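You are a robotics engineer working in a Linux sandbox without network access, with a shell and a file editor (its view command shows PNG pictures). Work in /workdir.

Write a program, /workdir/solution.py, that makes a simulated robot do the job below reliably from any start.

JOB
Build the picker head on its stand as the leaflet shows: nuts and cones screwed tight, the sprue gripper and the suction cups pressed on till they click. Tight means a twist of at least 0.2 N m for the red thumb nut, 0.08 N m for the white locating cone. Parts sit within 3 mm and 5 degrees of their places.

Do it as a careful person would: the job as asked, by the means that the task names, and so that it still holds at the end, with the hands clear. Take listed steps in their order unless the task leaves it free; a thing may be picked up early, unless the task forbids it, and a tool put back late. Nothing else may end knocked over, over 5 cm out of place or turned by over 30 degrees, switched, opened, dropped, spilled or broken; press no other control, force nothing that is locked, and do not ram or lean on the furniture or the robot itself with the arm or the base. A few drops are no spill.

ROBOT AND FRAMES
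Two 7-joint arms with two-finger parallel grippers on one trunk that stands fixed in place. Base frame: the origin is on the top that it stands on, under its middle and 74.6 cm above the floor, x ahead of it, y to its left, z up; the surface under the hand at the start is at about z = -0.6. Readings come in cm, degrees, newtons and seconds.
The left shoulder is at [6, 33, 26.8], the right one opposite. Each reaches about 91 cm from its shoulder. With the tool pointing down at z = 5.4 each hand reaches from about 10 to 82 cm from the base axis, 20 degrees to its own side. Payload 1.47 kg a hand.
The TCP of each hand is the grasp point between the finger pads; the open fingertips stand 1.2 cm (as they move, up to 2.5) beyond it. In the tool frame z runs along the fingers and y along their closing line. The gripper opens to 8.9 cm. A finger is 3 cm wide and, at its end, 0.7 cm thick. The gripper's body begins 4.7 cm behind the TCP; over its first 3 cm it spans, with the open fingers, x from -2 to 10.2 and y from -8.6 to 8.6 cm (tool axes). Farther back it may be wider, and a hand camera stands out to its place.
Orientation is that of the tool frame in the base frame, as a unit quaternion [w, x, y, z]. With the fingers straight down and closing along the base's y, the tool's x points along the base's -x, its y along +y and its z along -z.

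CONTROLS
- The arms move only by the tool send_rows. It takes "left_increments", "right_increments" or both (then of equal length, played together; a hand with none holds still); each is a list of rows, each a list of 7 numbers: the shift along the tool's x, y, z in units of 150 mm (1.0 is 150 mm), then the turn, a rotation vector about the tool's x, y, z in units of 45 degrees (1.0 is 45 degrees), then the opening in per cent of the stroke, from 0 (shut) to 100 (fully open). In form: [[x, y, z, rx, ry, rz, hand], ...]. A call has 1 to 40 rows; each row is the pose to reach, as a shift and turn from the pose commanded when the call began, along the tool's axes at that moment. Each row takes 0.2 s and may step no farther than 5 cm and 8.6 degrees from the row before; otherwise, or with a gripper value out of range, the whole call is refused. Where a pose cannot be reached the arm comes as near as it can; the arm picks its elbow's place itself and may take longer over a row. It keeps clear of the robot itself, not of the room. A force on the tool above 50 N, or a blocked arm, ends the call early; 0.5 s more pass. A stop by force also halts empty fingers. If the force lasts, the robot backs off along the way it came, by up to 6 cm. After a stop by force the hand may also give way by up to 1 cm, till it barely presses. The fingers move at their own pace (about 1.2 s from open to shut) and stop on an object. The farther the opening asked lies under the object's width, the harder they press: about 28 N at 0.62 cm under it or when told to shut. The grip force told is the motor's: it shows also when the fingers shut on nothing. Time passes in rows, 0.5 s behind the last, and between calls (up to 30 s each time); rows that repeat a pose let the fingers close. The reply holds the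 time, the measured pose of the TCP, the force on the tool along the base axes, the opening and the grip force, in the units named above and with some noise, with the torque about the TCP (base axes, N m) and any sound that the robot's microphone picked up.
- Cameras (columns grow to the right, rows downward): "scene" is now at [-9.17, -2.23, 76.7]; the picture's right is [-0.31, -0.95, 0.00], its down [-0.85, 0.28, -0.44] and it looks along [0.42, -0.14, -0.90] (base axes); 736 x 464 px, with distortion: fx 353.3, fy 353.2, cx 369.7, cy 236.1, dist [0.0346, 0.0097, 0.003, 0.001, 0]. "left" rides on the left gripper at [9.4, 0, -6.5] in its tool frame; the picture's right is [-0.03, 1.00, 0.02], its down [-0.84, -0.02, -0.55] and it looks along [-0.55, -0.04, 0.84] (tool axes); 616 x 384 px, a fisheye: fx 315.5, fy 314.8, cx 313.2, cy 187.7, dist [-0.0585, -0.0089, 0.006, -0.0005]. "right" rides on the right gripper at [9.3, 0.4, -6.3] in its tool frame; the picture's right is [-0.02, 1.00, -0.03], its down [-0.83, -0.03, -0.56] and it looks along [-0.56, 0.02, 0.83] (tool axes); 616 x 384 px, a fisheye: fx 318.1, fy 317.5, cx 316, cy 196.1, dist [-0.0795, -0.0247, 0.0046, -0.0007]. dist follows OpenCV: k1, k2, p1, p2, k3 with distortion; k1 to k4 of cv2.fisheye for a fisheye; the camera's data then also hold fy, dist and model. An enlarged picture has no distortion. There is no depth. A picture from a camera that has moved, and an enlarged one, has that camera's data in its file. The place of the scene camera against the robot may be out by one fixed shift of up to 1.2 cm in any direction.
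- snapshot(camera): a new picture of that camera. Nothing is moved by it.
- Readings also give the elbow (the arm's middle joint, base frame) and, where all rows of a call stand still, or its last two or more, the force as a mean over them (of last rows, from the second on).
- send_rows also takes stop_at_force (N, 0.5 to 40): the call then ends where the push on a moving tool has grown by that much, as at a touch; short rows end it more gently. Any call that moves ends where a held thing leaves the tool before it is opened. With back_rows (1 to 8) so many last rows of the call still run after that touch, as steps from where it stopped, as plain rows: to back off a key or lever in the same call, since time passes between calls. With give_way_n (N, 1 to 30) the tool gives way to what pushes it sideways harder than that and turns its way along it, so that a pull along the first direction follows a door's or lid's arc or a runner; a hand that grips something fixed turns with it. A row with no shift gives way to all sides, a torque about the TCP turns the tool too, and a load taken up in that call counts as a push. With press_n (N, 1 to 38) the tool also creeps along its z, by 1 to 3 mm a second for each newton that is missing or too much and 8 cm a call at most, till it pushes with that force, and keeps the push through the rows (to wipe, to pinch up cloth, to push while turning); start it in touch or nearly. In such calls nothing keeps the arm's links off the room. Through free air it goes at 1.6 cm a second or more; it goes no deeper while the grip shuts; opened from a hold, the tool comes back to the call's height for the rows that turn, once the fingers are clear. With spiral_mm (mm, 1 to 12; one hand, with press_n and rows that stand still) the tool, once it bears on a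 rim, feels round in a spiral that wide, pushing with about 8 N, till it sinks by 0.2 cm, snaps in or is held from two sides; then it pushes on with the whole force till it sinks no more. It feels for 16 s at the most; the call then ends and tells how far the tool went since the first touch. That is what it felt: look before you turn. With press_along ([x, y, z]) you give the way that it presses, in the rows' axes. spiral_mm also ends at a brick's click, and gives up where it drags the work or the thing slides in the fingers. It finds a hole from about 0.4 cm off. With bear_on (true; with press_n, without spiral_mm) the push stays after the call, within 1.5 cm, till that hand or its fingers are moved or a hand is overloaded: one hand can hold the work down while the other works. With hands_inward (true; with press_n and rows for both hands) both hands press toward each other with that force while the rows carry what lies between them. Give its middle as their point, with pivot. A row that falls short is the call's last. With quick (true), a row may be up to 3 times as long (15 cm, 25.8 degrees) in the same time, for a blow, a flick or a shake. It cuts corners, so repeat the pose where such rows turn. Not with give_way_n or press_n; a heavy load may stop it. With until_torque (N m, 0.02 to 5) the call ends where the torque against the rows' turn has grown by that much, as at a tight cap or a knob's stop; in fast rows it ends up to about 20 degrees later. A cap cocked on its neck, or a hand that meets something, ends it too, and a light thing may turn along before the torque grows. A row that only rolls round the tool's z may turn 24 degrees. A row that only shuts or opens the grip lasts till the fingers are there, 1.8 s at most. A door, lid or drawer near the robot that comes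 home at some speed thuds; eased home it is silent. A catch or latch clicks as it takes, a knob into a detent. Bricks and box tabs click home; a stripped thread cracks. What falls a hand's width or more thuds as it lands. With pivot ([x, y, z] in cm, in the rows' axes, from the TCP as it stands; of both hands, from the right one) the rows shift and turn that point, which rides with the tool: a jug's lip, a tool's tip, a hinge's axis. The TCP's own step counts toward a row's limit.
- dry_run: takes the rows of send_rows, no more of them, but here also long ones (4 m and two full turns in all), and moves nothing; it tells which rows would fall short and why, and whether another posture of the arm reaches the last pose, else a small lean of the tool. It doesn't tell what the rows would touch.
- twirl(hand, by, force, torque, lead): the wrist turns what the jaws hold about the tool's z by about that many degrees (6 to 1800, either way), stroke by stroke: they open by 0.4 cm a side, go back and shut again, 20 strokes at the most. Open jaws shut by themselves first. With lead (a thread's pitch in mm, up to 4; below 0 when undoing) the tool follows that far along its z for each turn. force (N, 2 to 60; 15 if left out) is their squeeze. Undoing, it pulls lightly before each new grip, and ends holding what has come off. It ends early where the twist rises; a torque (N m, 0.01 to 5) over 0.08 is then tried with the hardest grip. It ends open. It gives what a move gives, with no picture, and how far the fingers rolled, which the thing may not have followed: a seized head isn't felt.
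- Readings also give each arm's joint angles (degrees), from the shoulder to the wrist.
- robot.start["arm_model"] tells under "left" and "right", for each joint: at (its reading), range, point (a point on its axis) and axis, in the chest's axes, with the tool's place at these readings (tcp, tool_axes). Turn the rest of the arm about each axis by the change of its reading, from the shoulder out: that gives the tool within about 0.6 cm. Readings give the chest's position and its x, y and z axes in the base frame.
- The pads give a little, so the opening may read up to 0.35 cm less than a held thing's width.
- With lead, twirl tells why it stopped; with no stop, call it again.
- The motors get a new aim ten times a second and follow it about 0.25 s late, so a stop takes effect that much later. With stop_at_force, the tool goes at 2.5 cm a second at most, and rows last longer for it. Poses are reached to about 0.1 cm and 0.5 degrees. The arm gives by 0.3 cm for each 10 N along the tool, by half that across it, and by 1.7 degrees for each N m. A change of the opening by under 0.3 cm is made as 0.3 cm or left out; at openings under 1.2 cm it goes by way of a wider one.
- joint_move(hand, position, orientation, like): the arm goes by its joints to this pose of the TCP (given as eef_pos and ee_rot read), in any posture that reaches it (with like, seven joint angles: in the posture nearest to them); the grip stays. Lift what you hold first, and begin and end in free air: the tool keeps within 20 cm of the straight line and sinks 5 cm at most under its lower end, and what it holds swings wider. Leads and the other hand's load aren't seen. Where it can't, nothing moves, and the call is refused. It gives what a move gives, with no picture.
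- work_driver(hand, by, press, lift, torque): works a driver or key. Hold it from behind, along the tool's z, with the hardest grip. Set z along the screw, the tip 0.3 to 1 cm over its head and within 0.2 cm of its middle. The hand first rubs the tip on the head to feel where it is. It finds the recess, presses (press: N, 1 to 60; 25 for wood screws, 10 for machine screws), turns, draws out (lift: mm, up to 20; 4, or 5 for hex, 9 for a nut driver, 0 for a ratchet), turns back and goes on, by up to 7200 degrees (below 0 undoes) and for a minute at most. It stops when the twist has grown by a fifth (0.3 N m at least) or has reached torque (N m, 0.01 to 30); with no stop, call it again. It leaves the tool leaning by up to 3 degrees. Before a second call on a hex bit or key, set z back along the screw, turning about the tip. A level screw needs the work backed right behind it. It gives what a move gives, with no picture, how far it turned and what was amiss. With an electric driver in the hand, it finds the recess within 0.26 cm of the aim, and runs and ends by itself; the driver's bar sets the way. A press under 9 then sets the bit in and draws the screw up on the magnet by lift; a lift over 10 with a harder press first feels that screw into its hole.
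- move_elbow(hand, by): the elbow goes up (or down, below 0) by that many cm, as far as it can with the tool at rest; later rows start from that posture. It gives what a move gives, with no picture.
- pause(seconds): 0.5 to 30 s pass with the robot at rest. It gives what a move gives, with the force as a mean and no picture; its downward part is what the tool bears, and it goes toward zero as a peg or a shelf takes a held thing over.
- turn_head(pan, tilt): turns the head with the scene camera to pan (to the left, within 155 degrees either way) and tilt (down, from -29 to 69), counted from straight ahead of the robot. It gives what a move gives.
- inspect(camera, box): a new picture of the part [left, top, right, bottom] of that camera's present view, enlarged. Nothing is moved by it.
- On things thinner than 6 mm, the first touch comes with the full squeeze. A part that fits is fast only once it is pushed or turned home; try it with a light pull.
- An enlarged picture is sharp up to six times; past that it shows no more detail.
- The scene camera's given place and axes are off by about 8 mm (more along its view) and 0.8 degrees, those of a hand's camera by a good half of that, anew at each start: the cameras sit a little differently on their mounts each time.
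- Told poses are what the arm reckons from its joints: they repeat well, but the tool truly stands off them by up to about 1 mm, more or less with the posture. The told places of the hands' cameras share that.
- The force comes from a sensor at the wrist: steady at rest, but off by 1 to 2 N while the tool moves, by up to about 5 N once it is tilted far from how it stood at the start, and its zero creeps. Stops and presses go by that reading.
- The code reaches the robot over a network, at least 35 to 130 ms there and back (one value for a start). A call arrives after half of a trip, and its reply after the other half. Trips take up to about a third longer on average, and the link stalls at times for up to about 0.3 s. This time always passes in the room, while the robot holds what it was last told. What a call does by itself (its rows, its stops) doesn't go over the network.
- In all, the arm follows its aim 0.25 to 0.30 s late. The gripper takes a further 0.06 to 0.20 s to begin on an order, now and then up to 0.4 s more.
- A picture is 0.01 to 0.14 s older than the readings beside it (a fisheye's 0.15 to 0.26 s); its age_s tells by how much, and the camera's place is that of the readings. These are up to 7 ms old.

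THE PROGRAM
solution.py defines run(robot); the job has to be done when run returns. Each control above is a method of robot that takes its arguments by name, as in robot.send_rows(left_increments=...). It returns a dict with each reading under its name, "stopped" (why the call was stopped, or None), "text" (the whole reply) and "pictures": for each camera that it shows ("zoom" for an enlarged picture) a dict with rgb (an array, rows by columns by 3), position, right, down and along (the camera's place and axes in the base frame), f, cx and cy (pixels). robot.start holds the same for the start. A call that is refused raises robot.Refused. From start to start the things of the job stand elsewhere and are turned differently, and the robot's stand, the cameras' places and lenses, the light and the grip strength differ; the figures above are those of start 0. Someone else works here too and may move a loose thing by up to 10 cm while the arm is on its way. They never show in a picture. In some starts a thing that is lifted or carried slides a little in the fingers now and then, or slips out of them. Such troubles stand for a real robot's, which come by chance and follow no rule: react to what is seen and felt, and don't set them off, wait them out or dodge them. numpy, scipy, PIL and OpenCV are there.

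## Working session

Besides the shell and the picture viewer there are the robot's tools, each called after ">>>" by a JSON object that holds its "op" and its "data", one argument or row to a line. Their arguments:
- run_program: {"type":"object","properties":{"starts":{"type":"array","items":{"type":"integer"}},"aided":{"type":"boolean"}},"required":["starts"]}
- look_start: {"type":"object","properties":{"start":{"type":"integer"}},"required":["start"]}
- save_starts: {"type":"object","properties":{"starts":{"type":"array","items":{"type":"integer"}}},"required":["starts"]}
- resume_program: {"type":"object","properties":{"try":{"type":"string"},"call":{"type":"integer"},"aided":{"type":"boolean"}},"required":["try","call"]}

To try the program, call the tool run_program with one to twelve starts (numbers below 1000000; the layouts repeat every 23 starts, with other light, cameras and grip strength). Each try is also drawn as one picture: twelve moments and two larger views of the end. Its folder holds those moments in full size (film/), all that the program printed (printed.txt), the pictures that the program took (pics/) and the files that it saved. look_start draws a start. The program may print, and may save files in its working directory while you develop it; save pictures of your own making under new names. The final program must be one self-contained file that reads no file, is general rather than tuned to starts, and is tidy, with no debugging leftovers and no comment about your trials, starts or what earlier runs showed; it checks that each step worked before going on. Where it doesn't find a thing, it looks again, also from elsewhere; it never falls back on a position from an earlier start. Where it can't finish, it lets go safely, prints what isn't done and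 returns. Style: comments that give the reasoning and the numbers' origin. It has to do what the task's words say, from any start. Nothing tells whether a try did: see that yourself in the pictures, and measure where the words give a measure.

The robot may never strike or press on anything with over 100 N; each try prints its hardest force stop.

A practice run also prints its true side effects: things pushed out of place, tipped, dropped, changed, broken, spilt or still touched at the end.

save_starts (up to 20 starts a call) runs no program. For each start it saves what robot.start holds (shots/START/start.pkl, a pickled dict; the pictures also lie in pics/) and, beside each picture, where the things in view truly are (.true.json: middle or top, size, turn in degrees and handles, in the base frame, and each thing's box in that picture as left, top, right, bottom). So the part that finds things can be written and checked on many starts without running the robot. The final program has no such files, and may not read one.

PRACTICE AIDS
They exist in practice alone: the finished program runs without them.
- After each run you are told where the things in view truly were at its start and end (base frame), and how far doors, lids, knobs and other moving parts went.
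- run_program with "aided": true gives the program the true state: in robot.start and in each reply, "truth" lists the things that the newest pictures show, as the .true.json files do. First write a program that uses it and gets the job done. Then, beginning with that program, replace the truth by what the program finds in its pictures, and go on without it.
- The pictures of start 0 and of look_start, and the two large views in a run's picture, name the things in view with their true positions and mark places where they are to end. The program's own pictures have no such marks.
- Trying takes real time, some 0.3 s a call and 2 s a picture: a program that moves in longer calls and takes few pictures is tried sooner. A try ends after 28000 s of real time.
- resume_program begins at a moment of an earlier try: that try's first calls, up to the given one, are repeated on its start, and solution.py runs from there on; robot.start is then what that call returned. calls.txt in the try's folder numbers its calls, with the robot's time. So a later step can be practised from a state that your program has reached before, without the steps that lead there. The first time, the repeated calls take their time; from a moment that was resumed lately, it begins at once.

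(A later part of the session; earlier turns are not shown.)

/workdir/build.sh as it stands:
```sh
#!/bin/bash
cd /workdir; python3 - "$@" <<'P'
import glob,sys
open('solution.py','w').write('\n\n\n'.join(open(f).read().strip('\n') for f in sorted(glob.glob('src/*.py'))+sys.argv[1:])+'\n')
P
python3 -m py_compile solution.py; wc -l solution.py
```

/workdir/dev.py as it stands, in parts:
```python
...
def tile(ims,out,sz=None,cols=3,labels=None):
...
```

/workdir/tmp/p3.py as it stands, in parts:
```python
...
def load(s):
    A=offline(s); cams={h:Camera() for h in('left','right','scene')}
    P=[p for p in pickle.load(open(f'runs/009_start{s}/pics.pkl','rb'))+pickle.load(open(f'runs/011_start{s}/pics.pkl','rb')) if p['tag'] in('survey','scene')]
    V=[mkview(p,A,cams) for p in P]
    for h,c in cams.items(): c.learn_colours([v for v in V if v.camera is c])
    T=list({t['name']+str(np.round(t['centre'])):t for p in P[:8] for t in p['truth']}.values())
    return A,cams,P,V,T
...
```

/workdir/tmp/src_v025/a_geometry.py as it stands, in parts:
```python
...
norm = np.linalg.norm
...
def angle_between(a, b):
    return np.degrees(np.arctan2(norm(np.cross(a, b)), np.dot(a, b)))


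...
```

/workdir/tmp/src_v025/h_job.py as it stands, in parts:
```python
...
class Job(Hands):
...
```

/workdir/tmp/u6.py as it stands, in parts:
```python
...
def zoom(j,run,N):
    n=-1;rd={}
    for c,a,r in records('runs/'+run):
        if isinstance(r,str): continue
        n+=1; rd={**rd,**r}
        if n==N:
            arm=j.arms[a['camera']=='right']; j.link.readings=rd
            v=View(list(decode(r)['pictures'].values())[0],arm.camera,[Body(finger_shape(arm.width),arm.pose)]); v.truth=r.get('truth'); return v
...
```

View /workdir/runs/025_start22/film.png

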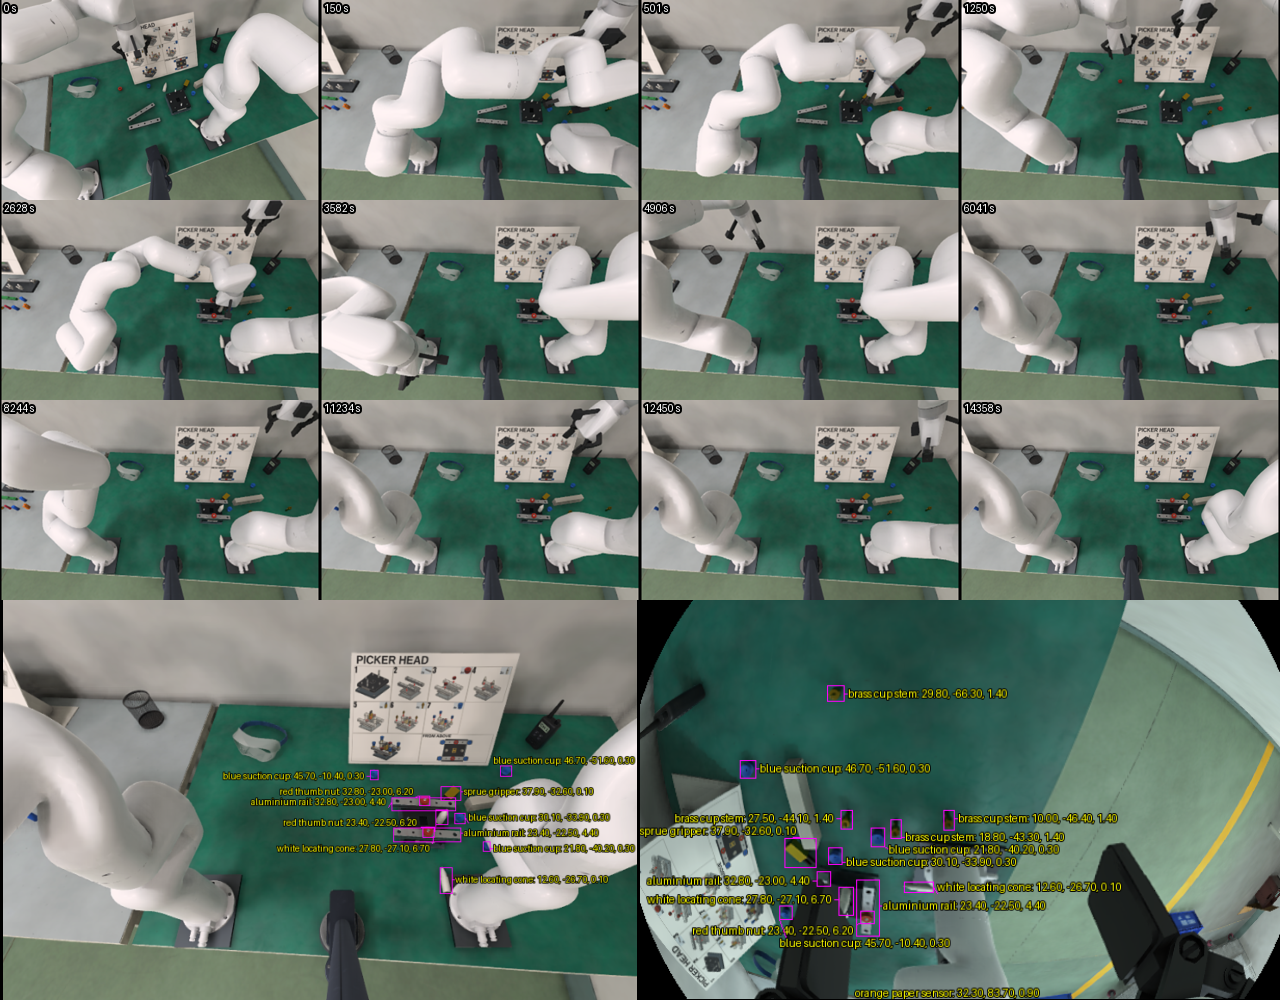

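```bash
cd /workdir && cat mock.py dev.py dbg.py; ls runs/025_start22/pics | wc -l; ls runs/025_start22/pics | head -5; head -30 runs/025_start22/calls.txt | cut -c1-200; nproc; df -h /workdir | tail -1
```

```text
"""mock.py SEED...  kinematic mock of the whole job (seeds <100: known layouts). Logs in tmp/mock/SEED/."""
import os,sys,glob,copy
os.environ['OMP_NUM_THREADS']=os.environ['OPENBLAS_NUM_THREADS']='1'
exec(open('/workdir/dev.py').read())
NAMES={'rail':RAIL,'nut':NUT,'cone':CONE,'gripper':SPRUE,'stem':STEM,'cup':CUP}
LAY=pickle.load(open('/workdir/tmp/layouts.pkl','rb'))
def place(kind,k,level,xy,yaw,rest=0):
    p=list(resting_parts(kind,k,level))[rest].spun(yaw); return p.shifted([xy[0]-p.middle[0],xy[1]-p.middle[1],0])
def sep(a,b): return b.distance(a.skin(.4),3).min()
def layout(seed):
    rng=np.random.default_rng(seed); s=seed if seed<100 else list(LAY)[seed%8]; l=LAY[s]; b=l['bench']; lv=l['level']; k=l['stand'][2]
    M=Pose() if seed<100 else Pose().turned(turn(Z,rng.uniform(-5,5)),l['stand'][0]).shifted([rng.uniform(-1,2),rng.uniform(-2,2),0])
    if seed>=100: k=rng.uniform(.92,1.07)
    room=Room(); room.bench=fixed(Box(2*b[2][0],2*b[2][1],-1,0),pose=M@Pose(turn(Z,b[1]),b[0])); room.level=lv
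    room.stand=Body(STAND,M@Pose(turn(Z,b[1]+90),[*l['stand'][0][:2],lv+4.4*k]),k)
    for t in l['T']:
        P=M@Pose(turn(Z,t['yaw']),[*t['centre'][:2],lv])
        if t['name']=='leaflet': room.leaflet=Body(LEAFLET_SHAPE,P,t['size'][0]/43.5)
        if t['name']=='stem rack': room.rack=Body(RACK_SHAPE,P,k)
        if seed<100 and (kind:=NAMES.get(t['name'].split()[-1])): room.loose.append(place(kind,k,lv,t['centre'],t['yaw']))
    if seed>=100:
        rel={kind:[] for kind in KINDS}
        for m in LAY.values():
            for t in m['T']:
                if (kind:=NAMES.get(t['name'].split()[-1])): rel[kind].append(Pose(turn(Z,m['bench'][1]),m['stand'][0]).local(np.array(t['centre'])))
        F=Pose(room.bench.pose.R,room.stand.pose.p)
        for kind in KINDS:
            pool=rel[kind] if kind is RAIL else rel[kind]*3+sum((rel[q] for q in KINDS[1:]),[])
            while room.lacking(kind):
                p=place(kind,k,lv,F(pool[rng.integers(len(pool))]+rng.normal(0,3.5,3)),rng.uniform(0,360))
                if fits_in(room,p): room.loose.append(p)
    return room
def fits_in(room,p):
    return inset(room.bench,p.skin(1)).min()>4 and all(sep(p,o)>(.2 if o.shape in(STAND,STAND_FOOT) and p.spins_freely else .9) for o in room.bodies()) and min(level_distance(p.middle,f.pose.p) for f in ARM_FEET+[MAST[0]])>10 and norm(p.middle)<75
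class Robot:
    class Refused(Exception): pass
    def __init__(s): s.start=pickle.load(open('/workdir/shots/0/start.pkl','rb')); s.worst=[]
    def out(s,arm=None,q=None,T=None,stopped=None,text=''):
        r=dict(stopped=stopped,text=text,pictures={})
        if arm:
            x,y,z,w=Rotation.from_matrix(T.R).as_quat(); n=arm.name
            r.update({n+'_eef_pos':T.p,n+'_ee_rot':[w,x,y,z],n+'_joint angles':q,n+'_gripper_width':arm.opening,n+'_grasp_force':20,n+'_contact_force':[0,0,0]})
        return r
    def arm(s,n): return JOB.arms[n.startswith('right')]
    def pause(s,**k): return s.out()
    def dry_run(s,**k): return s.out()
    def joint_move(s,hand,like,**k): a=s.arm(hand); q=np.array(like); return s.out(a,q,a.forward(q)[0])
    def twirl(s,hand,**k):
        a=s.arm(hand); q=a.joints; q[6]=RNG.uniform(-170,170); return s.out(a,q,Pose(a.forward(q)[0].R,a.pose.p),'rose to the torque') if min(JOB.planner.gaps(a,a.forward(q)[0],q,a.opening,[(m,.5) for m in MAST]))>-.5 else s.out(stopped='rose to the torque')
    def send_rows(s,**k):
        key=[n for n in k if n.endswith('_increments')][0]; a=s.arm(key); r=np.array(k[key][-1]); T=a.pose@Pose(turn(r[3:6],45),r[:3]*15); q=a.posture(T)
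        if q is None or abs(q-a.joints).max()>200:
            q=a.joints
            for _ in range(20):
                F,P,A=a.forward(q); J=np.vstack([np.cross(A,F.p-P).T*np.pi/180,A.T/5]); q=np.clip(q+J.T@np.linalg.solve(J@J.T+1e-4*np.eye(6),np.r_[T.p-F.p,turn_vector(T.R@F.R.T)/5]),*(a.limits+[-3,3]).T)
            T=a.forward(q)[0]
        return s.out(a,q,T,text='heard: snap' if a.opening==0 else '')
def prepare(self):
    self.room=ROOM; self.planner=Planner(self.room,self.arms)
    for arm in self.arms:
        P=next(P for P in(arm.perch(b*arm.inward,r,40,90) for b,r in((-10,25),(20,36),(30,36),(-40,30))) if min(self.planner.gaps(arm,P,arm.posture(P),8.9,ROOM.obstacles()))>1)
        self.link('joint_move',hand=arm.name,like=arm.posture(P).tolist())
def update_map(self,views=()): self.map_is_stale=False; STAT['maps']+=1
def locate(self,arm,part):
    if getattr(part,'seen',0): return part
    seen=part.spun(0 if part.spins_freely else RNG.normal(0,1.)).shifted([*RNG.normal(0,.07,2),0]); seen.seen=1; self.room.loose[self.room.loose.index(part)]=seen; return seen
_insert=Job.insert
def insert(self,arm,seat): _insert(self,arm,seat); seat.there=1
def inspect_seat(self,arm,seat): arm.set_opening(6); return (seat,0.) if getattr(seat,'there',0) else (None,None)
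_put=Job.put_down
def put_down(self,arm): STAT['puts']+=1; return _put(self,arm)
for f in(prepare,update_map,locate,insert,inspect_seat,put_down): setattr(Job,f.__name__,f)
Hands.look_along_bench=lambda s:ROOM.bench; Job.measure_load=lambda s,a:None; Job.seat_as_seen=lambda s,v,seat,o=():seat; Hands.view=lambda *a:None; Arm.picture=lambda *a:None
def setup(seed):
    global RNG,ROOM,STAT
    d=f'/workdir/tmp/mock/{seed}'; os.makedirs(d,exist_ok=True); os.chdir(d); RNG=np.random.default_rng(seed); STAT=dict(maps=0,puts=0)
    exec(compile(open('/workdir/harness.py').read(),'/workdir/harness.py','exec'),globals()); globals()['record']=lambda *a:None
def one(seed):
    global ROOM,MAXT
    os.system(f'rm -rf /workdir/tmp/mock/{seed}'); setup(seed); ROOM=layout(seed); exec(open('/workdir/main.py').read(),globals()); MAXT=8
    import io,contextlib,collections
    t=time.process_time(); buf=io.StringIO(); say('MAP',fmt(ROOM.loose),'stand',fmt(ROOM.stand))
    with contextlib.redirect_stdout(buf): run(Robot())
    C=collections.Counter(l.replace('Trying again: ','') for l in buf.getvalue().splitlines() if 'is built' not in l)
    print(seed,'built',len(ROOM.built),f'{time.process_time()-t:.0f}s',NCALL[0],STAT['puts'],STAT['maps'],dict(C) or '',flush=True)
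if __name__=='__main__':
    for seed in map(int,sys.argv[1:]):
        if len(sys.argv)==2: one(seed)
        elif not os.fork(): one(seed); os._exit(0)
        else: os.wait()
import glob,pickle,json,sys,time
for f in sorted(glob.glob('/workdir/src/*.py')): exec(compile(open(f).read(),f,'exec'))
def draw(view,bodies,others=(),match=None,im=None):
    im=view.rgb[:,:,::-1].copy() if im is None else im
    for b in bodies:
        o=Outline(view,b,[x for x in [*bodies,*others] if x is not b])
        good=np.ones(len(o.pixels),bool)
        if match and len(good): o.match(match); good=(o.weights>0)&(abs(o.offsets)<1.5)
        for u,g in zip(o.pixels,good): cv2.circle(im,tuple(np.round(u*8).astype(int)),8,(0,255,0) if g else (255,0,255),-1,cv2.LINE_AA,3)
    return im
def tile(ims,out,sz=None,cols=3,labels=None):
    H=max(i.shape[0] for i in ims);W=max(i.shape[1] for i in ims);o=[]
    for k,im in enumerate(ims):
        c=np.zeros((H,W,3),np.uint8); c[:im.shape[0],:im.shape[1]]=im
        if sz: c=cv2.resize(c,(sz,sz*H//W),interpolation=cv2.INTER_AREA)
        if labels is not None: cv2.putText(c,str(labels[k]),(5,16),0,.5,(0,255,255),1,cv2.LINE_AA)
        o.append(c)
    while len(o)%cols: o.append(o[0]*0)
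    cv2.imwrite(out,np.vstack([np.hstack(o[i:i+cols]) for i in range(0,len(o),cols)]))
def tri(views,px):
    A=np.zeros((3,3));b=np.zeros(3)
    for v,u in zip(views,px):
        d=v.rays(np.array(u,float));M=np.eye(3)-np.outer(d,d);A+=M;b+=M@v.pose.p
    return np.linalg.solve(A,b)
np.set_printoptions(precision=3,suppress=True,linewidth=160)
def offline(start):
    class Rb: pass
    Rb.start=pickle.load(open(f'/workdir/shots/{start}/start.pkl','rb'))
    link=Link(Rb); return dict(left=Arm(link,'left'),right=Arm(link,'right'))
def mkview(p,A,cams):
    own=[Body(finger_shape(p['w']),Pose(*p['tool']))] if 'tool' in p else []
    B=[]
    for h,a in A.items():
        q=np.array(p['joints'][h]); g=a.balls(q); B+=g[:2]
        if h!=p['cam']: B+=g[2:]; T=a.forward(q)[0]; own+=[Body(PALM,T),Body(finger_shape(8.9),T)]
    return View(p['pic'],cams[p['cam']],own,np.vstack(B))
import sys
def use(run):
    sys.argv[1:]=[run]; exec(open('/workdir/replay.py').read(),globals())
def st(run,name):
    import os
    p=f'/workdir/runs/{run}/{name}.gz'; return load_state(p if os.path.exists(p) else f'/workdir/runs/{run}/replay/{name}.gz')
def why(j,arm,q,opening=None,load=None):
    pl=j.planner; o=pl.other(arm); T=arm.forward(q)[0]; f,p=pl.hand(T,opening or arm.opening); g=arm.balls(q); G=dict(fing=f,palm=p,up=g[1],fore=g[2],wrist=g[3]); out=[]
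    if load: G['load']=balls(load.moved(T).skin(.6),0)
    for n,b in G.items():
        for ob,m in j.room.obstacles():
            v=j.room.gap(b,[(ob,m)])
            if v<1.5 and v<j.room.gap(b,[]): out.append(f"{n}-{'clutter' if isinstance(ob,Clutter) else fmt(ob)}:{v:.1f}")
        for w,v in dict(wall=j.room.gap(b,[]),floor=j.room.floor_gap(b),other=ball_gap(b,pl.whole_arm(o,o.joints))).items():
            if v<1.5: out.append(f'{n}-{w}:{v:.1f}')
        if n in('fing','palm','load'):
            for w,x in zip(('col','up','fore'),g):
                if ball_gap(b,x)<1.5: out.append(f'{n}-{w}:{ball_gap(b,x):.1f}')
    return out
def wide_views(j,run,upto=1e9,frm=0):
    """Fisheye views of a run, with the job's cameras."""
    out=[];n=-1;rd={};keep=j.link.readings
    for c,a,r in records('/workdir/runs/'+run):
        if isinstance(r,str): continue
        n+=1; rd={**rd,**r}
        if n>upto: break
        if c=='snapshot' and a['camera']!='scene' and n>=frm:
            j.link.readings=rd; v=j.view(decode(r)['pictures'][a['camera']],j.arms[a['camera']=='right'].camera); v.n=n; v.truth=r.get('truth'); out.append(v)
    j.link.readings=keep; return out
def readings(run,upto):
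    n=-1;rd={}
    for c,a,r in records('/workdir/runs/'+run):
        if isinstance(r,str): continue
        n+=1; rd={**rd,**r}
        if n>=upto: return rd
2396
000_left.json
000_left.png
000_right.json
000_right.png
000_scene.json
1 1.5 s turn_head
2 2.6 s pause
3 2.7 s snapshot
4 5.1 s turn_head
5 6.2 s pause
6 6.3 s snapshot
7 8.1 s turn_head
8 9.2 s pause
9 9.3 s snapshot
10 11.8 s send_rows
11 13.0 s send_rows
12 16.6 s joint_move
13 19.9 s joint_move
14 21.0 s pause
15 21.1 s snapshot
16 23.0 s joint_move
17 24.1 s pause
18 24.2 s snapshot
19 26.9 s joint_move
20 27.9 s pause
21 28.1 s snapshot
22 29.6 s joint_move
23 31.0 s joint_move
24 32.1 s pause
25 32.2 s snapshot
26 34.2 s joint_move
27 35.3 s pause
28 35.4 s snapshot
29 37.7 s joint_move
30 39.1 s joint_move
2
/dev/vda        252G   18G   64G  22% /
```

```bash
cd /workdir && cat runs/025_start22/pics/$(ls runs/025_start22/pics | grep zoom.json | head -1); cat > tmp/y1.py <<'E'
"""y1.py RUN x,y,z [count]: zoom pictures of a clean run that are centred near a point"""
import sys,glob,json,numpy as np,cv2
exec(open('/workdir/dev.py').read())
run,P=sys.argv[1],np.array(eval(sys.argv[2])); out=[]
for f in sorted(glob.glob(f'/workdir/runs/{run}/pics/*zoom.json'),key=lambda f:int(f.split('/')[-1].split('_')[0])):
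    j=json.load(open(f)); d=P-np.array(j['position']); a=angle_between(d,np.array(j['along']))
    if a<6: out.append((f,a,norm(d)))
print(len(out),[f.split('/')[-1][:-10] for f,_,_ in out][:80])
n=int(sys.argv[3]) if len(sys.argv)>3 else 6
out=out[:n]
tile([cv2.imread(f[:-4]+'png') for f,_,_ in out],'/workdir/tmp/u5.png',400,3,[f.split('/')[-1] for f,_,_ in out])
E
python3 tmp/y1.py 025_start22 12.8,-26.2,0.1 6
```

```text
{"position": [26.83, -26.0, 35.09], "right": [-0.8631, 0.4962, 0.0934], "down": [0.4871, 0.7694, 0.4132], "along": [0.133, 0.4022, -0.9059], "f": 707.2, "cx": 399.2, "cy": 575.4, "age_s": 0.244}5 ['059', '979', '980', '995', '996']
```

View /workdir/tmp/u5.png

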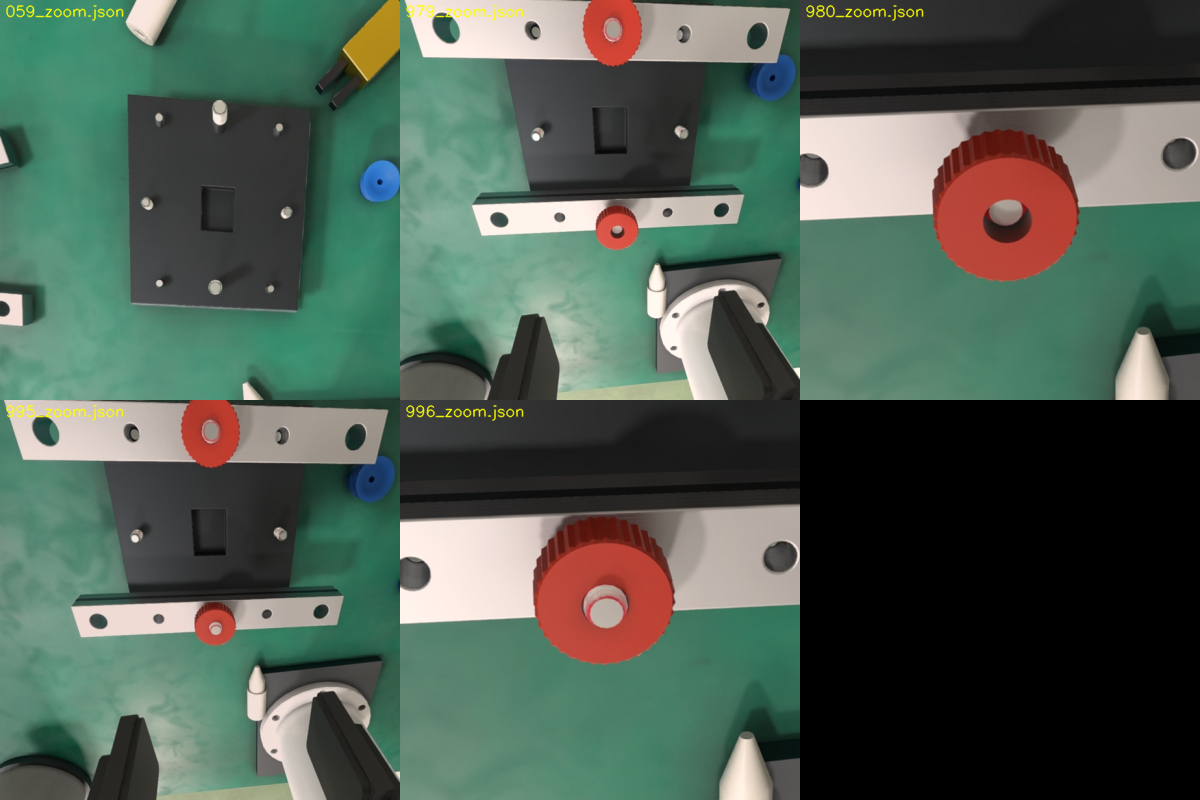

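```bash
cd /workdir && cat > x10.py <<'E'
def _r2(self,t,_prev=Job.recover):
    if sum('can be taken' in str(x) or 'out of reach' in str(x) for x in TROUBLES+[t])>=2: raise Enough
    return _prev(self,t)
Job.recover=_r2
E
./build.sh harness.py main.py x10.py; grep -n "left the\|thud" runs/025_start19/calls.txt | head; awk '{print $4}' runs/025_start22/calls.txt | head -1400 | uniq -c | awk '$2=="twirl"||$2=="dry_run"{printf "%s ",$2}' | head -c 600; echo; grep -n dry_run runs/025_start22/calls.txt | awk -F'[: ]' '{printf "%s ",$1}'
```

```text
2716 solution.py
dry_run dry_run dry_run dry_run dry_run dry_run dry_run dry_run dry_run dry_run dry_run dry_run dry_run dry_run dry_run twirl dry_run dry_run dry_run dry_run twirl dry_run dry_run dry_run dry_run dry_run dry_run dry_run dry_run twirl dry_run 
110 244 306 364 551 605 777 788 799 806 820 832 838 849 860 875 889 900 911 926 934 944 954 965 984 997 1008 1021 1613 2150 2593 3011 3447 3986 4234 4420 4880 4985 5480 
```

>>> {"op": "run_program", "data": {
  "starts": [19,20,22],
  "aided": true
}}

```text
start 19: the program ran to its end; ended at 2207 s after 1106 calls; force stops 0; side effects: none; picture: runs/026_start19/film.png
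truly, at the start (base frame, cm): aluminium rail middle [27.0, -2.4, 0.5], turned -98.0 degrees; aluminium rail middle [37.1, 4.4, 0.5], turned -67.0 degrees; brass cup stem middle [25.9, -52.7, 1.9], turned -117.0 degrees; brass cup stem middle [21.1, -39.6, 1.9], turned -2.0 degrees; brass cup stem middle [27.6, -44.0, 1.9], turned -78.0 degrees; brass cup stem middle [35.1, -32.2, 1.9], turned -34.0 degrees; red thumb nut middle [36.5, -12.4, 0.3], turned -137.0 degrees; white locating cone middle [13.3, 4.1, 0.5], turned -24.0 degrees; red thumb nut middle [19.4, -1.2, 0.3], turned 79.0 degrees; white locating cone middle [17.2, -19.3, 0.5], turned 117.0 degrees; blue suction cup middle [10.3, -43.9, 0.7], turned -122.0 degrees; blue suction cup middle [37.8, -17.0, 0.7], turned 145.0 degrees; blue suction cup middle [40.2, -35.0, 0.7], turned -55.0 degrees; blue suction cup middle [47.4, -53.8, 0.7], turned -103.0 degrees; sprue gripper middle [18.3, -54.3, 0.5], turned -70.0 degrees; leaflet middle [55.7, -23.5, 12.9], turned -95.0 degrees
truly, at the end (base frame, cm): aluminium rail middle [32.4, -25.0, 5.0], turned -94.0 degrees; aluminium rail middle [22.6, -24.3, 5.0], turned -94.0 degrees; brass cup stem middle [31.8, -32.5, 5.9], turned 19.0 degrees; brass cup stem middle [23.2, -16.8, 5.9], turned -51.0 degrees; brass cup stem middle [32.9, -17.5, 5.9], turned 178.0 degrees; brass cup stem middle [22.0, -31.9, 5.9], turned 28.0 degrees; red thumb nut middle [22.6, -24.3, 6.8], turned -33.0 degrees; white locating cone middle [27.8, -20.2, 7.3], turned -147.0 degrees; red thumb nut middle [32.4, -25.0, 6.8], turned 35.0 degrees; white locating cone middle [27.2, -29.2, 7.3], turned -151.0 degrees; blue suction cup middle [23.2, -16.8, 8.7], turned -2.0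 degrees; blue suction cup middle [22.0, -31.9, 8.7], turned 39.0 degrees; blue suction cup middle [32.9, -17.5, 8.7], turned -10.0 degrees; blue suction cup middle [31.8, -32.5, 8.7], turned 61.0 degrees; sprue gripper middle [27.5, -24.7, 6.6], turned 86.0 degrees; orange paper sensor middle [32.8, 81.7, 1.3], turned -86.0 degrees
Trying again: the sprue gripper left the fingers.
Trying again: the cup stem left the fingers.
The picker head is built.

start 20: the program ran to its end; ended at 1689 s after 723 calls; force stops 0; side effects: none; picture: runs/026_start20/film.png
truly, at the start (base frame, cm): aluminium rail middle [25.3, 1.7, 0.9], turned 173.0 degrees; aluminium rail middle [38.8, -21.7, 0.9], turned 94.0 degrees; brass cup stem middle [19.4, -32.6, 2.2], turned -110.0 degrees; brass cup stem middle [26.1, -46.3, 2.2], turned -125.0 degrees; brass cup stem middle [20.3, -45.8, 2.2], turned -169.0 degrees; brass cup stem middle [51.0, -62.6, 2.2], turned -84.0 degrees; red thumb nut middle [28.9, -43.2, 0.7], turned -45.0 degrees; white locating cone middle [10.8, -22.2, 0.9], turned 56.0 degrees; red thumb nut middle [16.9, -28.9, 0.7], turned -92.0 degrees; white locating cone middle [30.9, -63.5, 0.9], turned 120.0 degrees; blue suction cup middle [43.5, -21.1, 1.1], turned -115.0 degrees; blue suction cup middle [19.3, -61.2, 1.1], turned -78.0 degrees; blue suction cup middle [45.0, -66.0, 1.1], turned -109.0 degrees; blue suction cup middle [13.2, -15.0, 1.1], turned 35.0 degrees; sprue gripper middle [34.4, -6.8, 0.9], turned 96.0 degrees; stem rack middle [35.4, -59.2, 1.3], turned -38.0 degrees
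truly, at the end (base frame, cm): aluminium rail middle [32.7, -33.0, 5.0], turned -92.0 degrees; aluminium rail middle [23.8, -32.9, 5.0], turned 89.0 degrees; brass cup stem middle [19.4, -32.6, 2.2], turned -110.0 degrees; brass cup stem middle [32.5, -39.9, 5.8], turned 40.0 degrees; brass cup stem middle [20.3, -45.8, 2.2], turned -169.0 degrees; brass cup stem middle [51.0, -62.6, 2.2], turned -84.0 degrees; red thumb nut middle [32.7, -33.0, 6.6], turned 164.0 degrees; white locating cone middle [28.2, -37.0, 7.1], turned 156.0 degrees; red thumb nut middle [23.8, -32.8, 6.6], turned 31.0 degrees; white locating cone middle [28.4, -28.9, 7.1], turned 53.0 degrees; blue suction cup middle [43.5, -21.1, 1.1], turned -115.0 degrees; blue suction cup middle [19.3, -61.2, 1.1], turned -78.0 degrees; blue suction cup middle [45.0, -66.0, 1.1], turned -109.0 degrees; blue suction cup middle [13.2, -15.0, 1.1], turned 35.0 degrees; sprue gripper middle [28.3, -32.9, 6.5], turned 89.0 degrees; stem rack middle [35.4, -59.2, 1.3], turned -38.0 degrees
Trying again: the fingers did not get the thumb nut.
Trying again: the locating cone needs another grip.
Trying again: the cup stem's seat is out of reach.
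too many troubles

start 22: the program ran to its end; ended at 236 s after 135 calls; force stops 0; side effects: none; picture: runs/026_start22/film.png
truly, at the start (base frame, cm): aluminium rail middle [30.1, -0.9, 0.1], turned -76.0 degrees; aluminium rail middle [22.6, -0.6, 0.1], turned -96.0 degrees; brass cup stem middle [10.0, -46.4, 1.4], turned -149.0 degrees; brass cup stem middle [29.8, -66.3, 1.4], turned -153.0 degrees; brass cup stem middle [27.5, -44.1, 1.4], turned -77.0 degrees; brass cup stem middle [18.8, -43.3, 1.4], turned -71.0 degrees; red thumb nut middle [50.8, 6.7, -0.1], turned 128.0 degrees; white locating cone middle [13.0, -25.6, 0.1], turned 16.0 degrees; red thumb nut middle [30.6, -51.6, -0.1], turned -99.0 degrees; white locating cone middle [41.6, -19.9, 0.1], turned -39.0 degrees; blue suction cup middle [46.7, -51.6, 0.3], turned -103.0 degrees; blue suction cup middle [21.8, -40.2, 0.3], turned 179.0 degrees; blue suction cup middle [45.7, -10.4, 0.3], turned 134.0 degrees; blue suction cup middle [30.1, -33.9, 0.3], turned 58.0 degrees; sprue gripper middle [37.9, -32.6, 0.1], turned 134.0 degrees; leaflet middle [60.7, -25.3, 13.3], turned -92.0 degrees
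truly, at the end (base frame, cm): aluminium rail middle [30.1, -0.9, 0.1], turned -76.0 degrees; aluminium rail middle [22.6, -0.6, 0.1], turned -96.0 degrees; brass cup stem middle [10.0, -46.4, 1.4], turned -149.0 degrees; brass cup stem middle [29.8, -66.3, 1.4], turned -153.0 degrees; brass cup stem middle [27.5, -44.1, 1.4], turned -77.0 degrees; brass cup stem middle [18.8, -43.3, 1.4], turned -71.0 degrees; red thumb nut middle [50.8, 6.7, -0.1], turned 128.0 degrees; white locating cone middle [13.0, -25.6, 0.1], turned 16.0 degrees; red thumb nut middle [30.6, -51.6, -0.1], turned -99.0 degrees; white locating cone middle [41.6, -19.9, 0.1], turned -39.0 degrees; blue suction cup middle [46.7, -51.6, 0.3], turned -103.0 degrees; blue suction cup middle [21.8, -40.2, 0.3], turned 179.0 degrees; blue suction cup middle [45.7, -10.4, 0.3], turned 134.0 degrees; blue suction cup middle [30.1, -33.9, 0.3], turned 58.0 degrees; sprue gripper middle [37.9, -32.6, 0.1], turned 134.0 degrees
Trying again: no part that is needed can be taken.
too many troubles
```

```bash
cd /workdir; python3 lg.py 026_start22 95 140 | cut -c1-420 | tail -40; ls runs/026_start22 runs/026_start20
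```

```text
 . 95 146.5 cpu2 rows L 1 [28.52 -22.85 11.60] F [0.0 -0.1 0.2] w 3.6 0.1
 . 102 160.7 rows L 15 {s4} [28.09 -22.85 6.99] F [0.0 0.0 0.1] w 3.6 0.1
 . 103 163.4 rows L 16 {s3} [28.08 -22.89 5.88] F [-0.1 0.2 0.8] w 3.56 0.1 STOP: touch
 . 104 164.9 rows L 4 [28.04 -22.80 8.27] F [0.2 -0.1 0.0] w 3.6 0.1
 . 105 166.1 rows L 3 [28.08 -22.77 13.85] F [0.1 0.1 -0.2] w 3.6 0.0
< feel_plate  = 3.43
< adjust_cameras  = body@[28.07 -22.80 3.43]y86.9k0.980
< calibrate  = 6views
< find_leaflet  = body@[60.38 -25.55 -0.89]y88.6k1.009
MAP (rail@[22.52 -0.69 0.10]/0 rail@[30.06 -0.99 0.10]/0 gripper@[37.84 -32.70 0.10]/90 cone@[41.50 -19.90 0.10]/90 cone@[13.04 -25.63 0.09]/90 stem@[27.51 -44.24 1.42]/0 stem@[18.78 -43.43 1.42]/0 stem@[10.00 -46.59 1.42]/0 stem@
=== FILL 0 rail@[32.77 -23.06 4.41]/0 call 105
> clear_the_stand 
> make_ready (cone@[13.04 -25.63 0.09]/90)
 > move_aside cone@[13.04 -25.63 0.09]/90
 < moving cone@[13.04 -25.63 0.09]/90 = None
 < move_aside  = False
! make_ready TROUBLE no part that is needed can be taken
> recover no part that is needed can be taken
> update_map 
> survey 
 . 108 203.2 rows L 1 [12.11 5.47 36.35] F [-0.1 -0.2 0.3] w 8.88 0.0
< survey  = 8views
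MAP (rail@[30.08 -0.91 0.09]/0 rail@[22.56 -0.64 0.09]/0 gripper@[37.85 -32.61 0.10]/90 cone@[41.58 -19.86 0.10]/90 cone@[13.00 -25.65 0.10]/90 stem@[10.06 -46.45 1.42]/0 stem@[18.75 -43.29 1.42]/0 stem@[29.85 -66.36 1.42]/0 stem@
> clear_the_stand 
> make_ready (cone@[13.00 -25.65 0.10]/90)
 > move_aside cone@[13.00 -25.65 0.10]/90
 < moving cone@[13.00 -25.65 0.10]/90 = None
 < move_aside  = False
! make_ready TROUBLE no part that is needed can be taken

runs/026_start20:
calls.txt
f0.gz
f1.gz
f2.gz
f3.gz
f4.gz
f5.gz
f6.gz
f7.gz
f8.gz
film
film.png
fits.pkl
log.txt
pics
printed.txt
rec.pkl
solution.py
t235.gz
t459.gz

runs/026_start22:
calls.txt
f0.gz
film
film.png
fits.pkl
log.txt
pics
printed.txt
rec.pkl
solution.py
t105.gz
t135.gz
```

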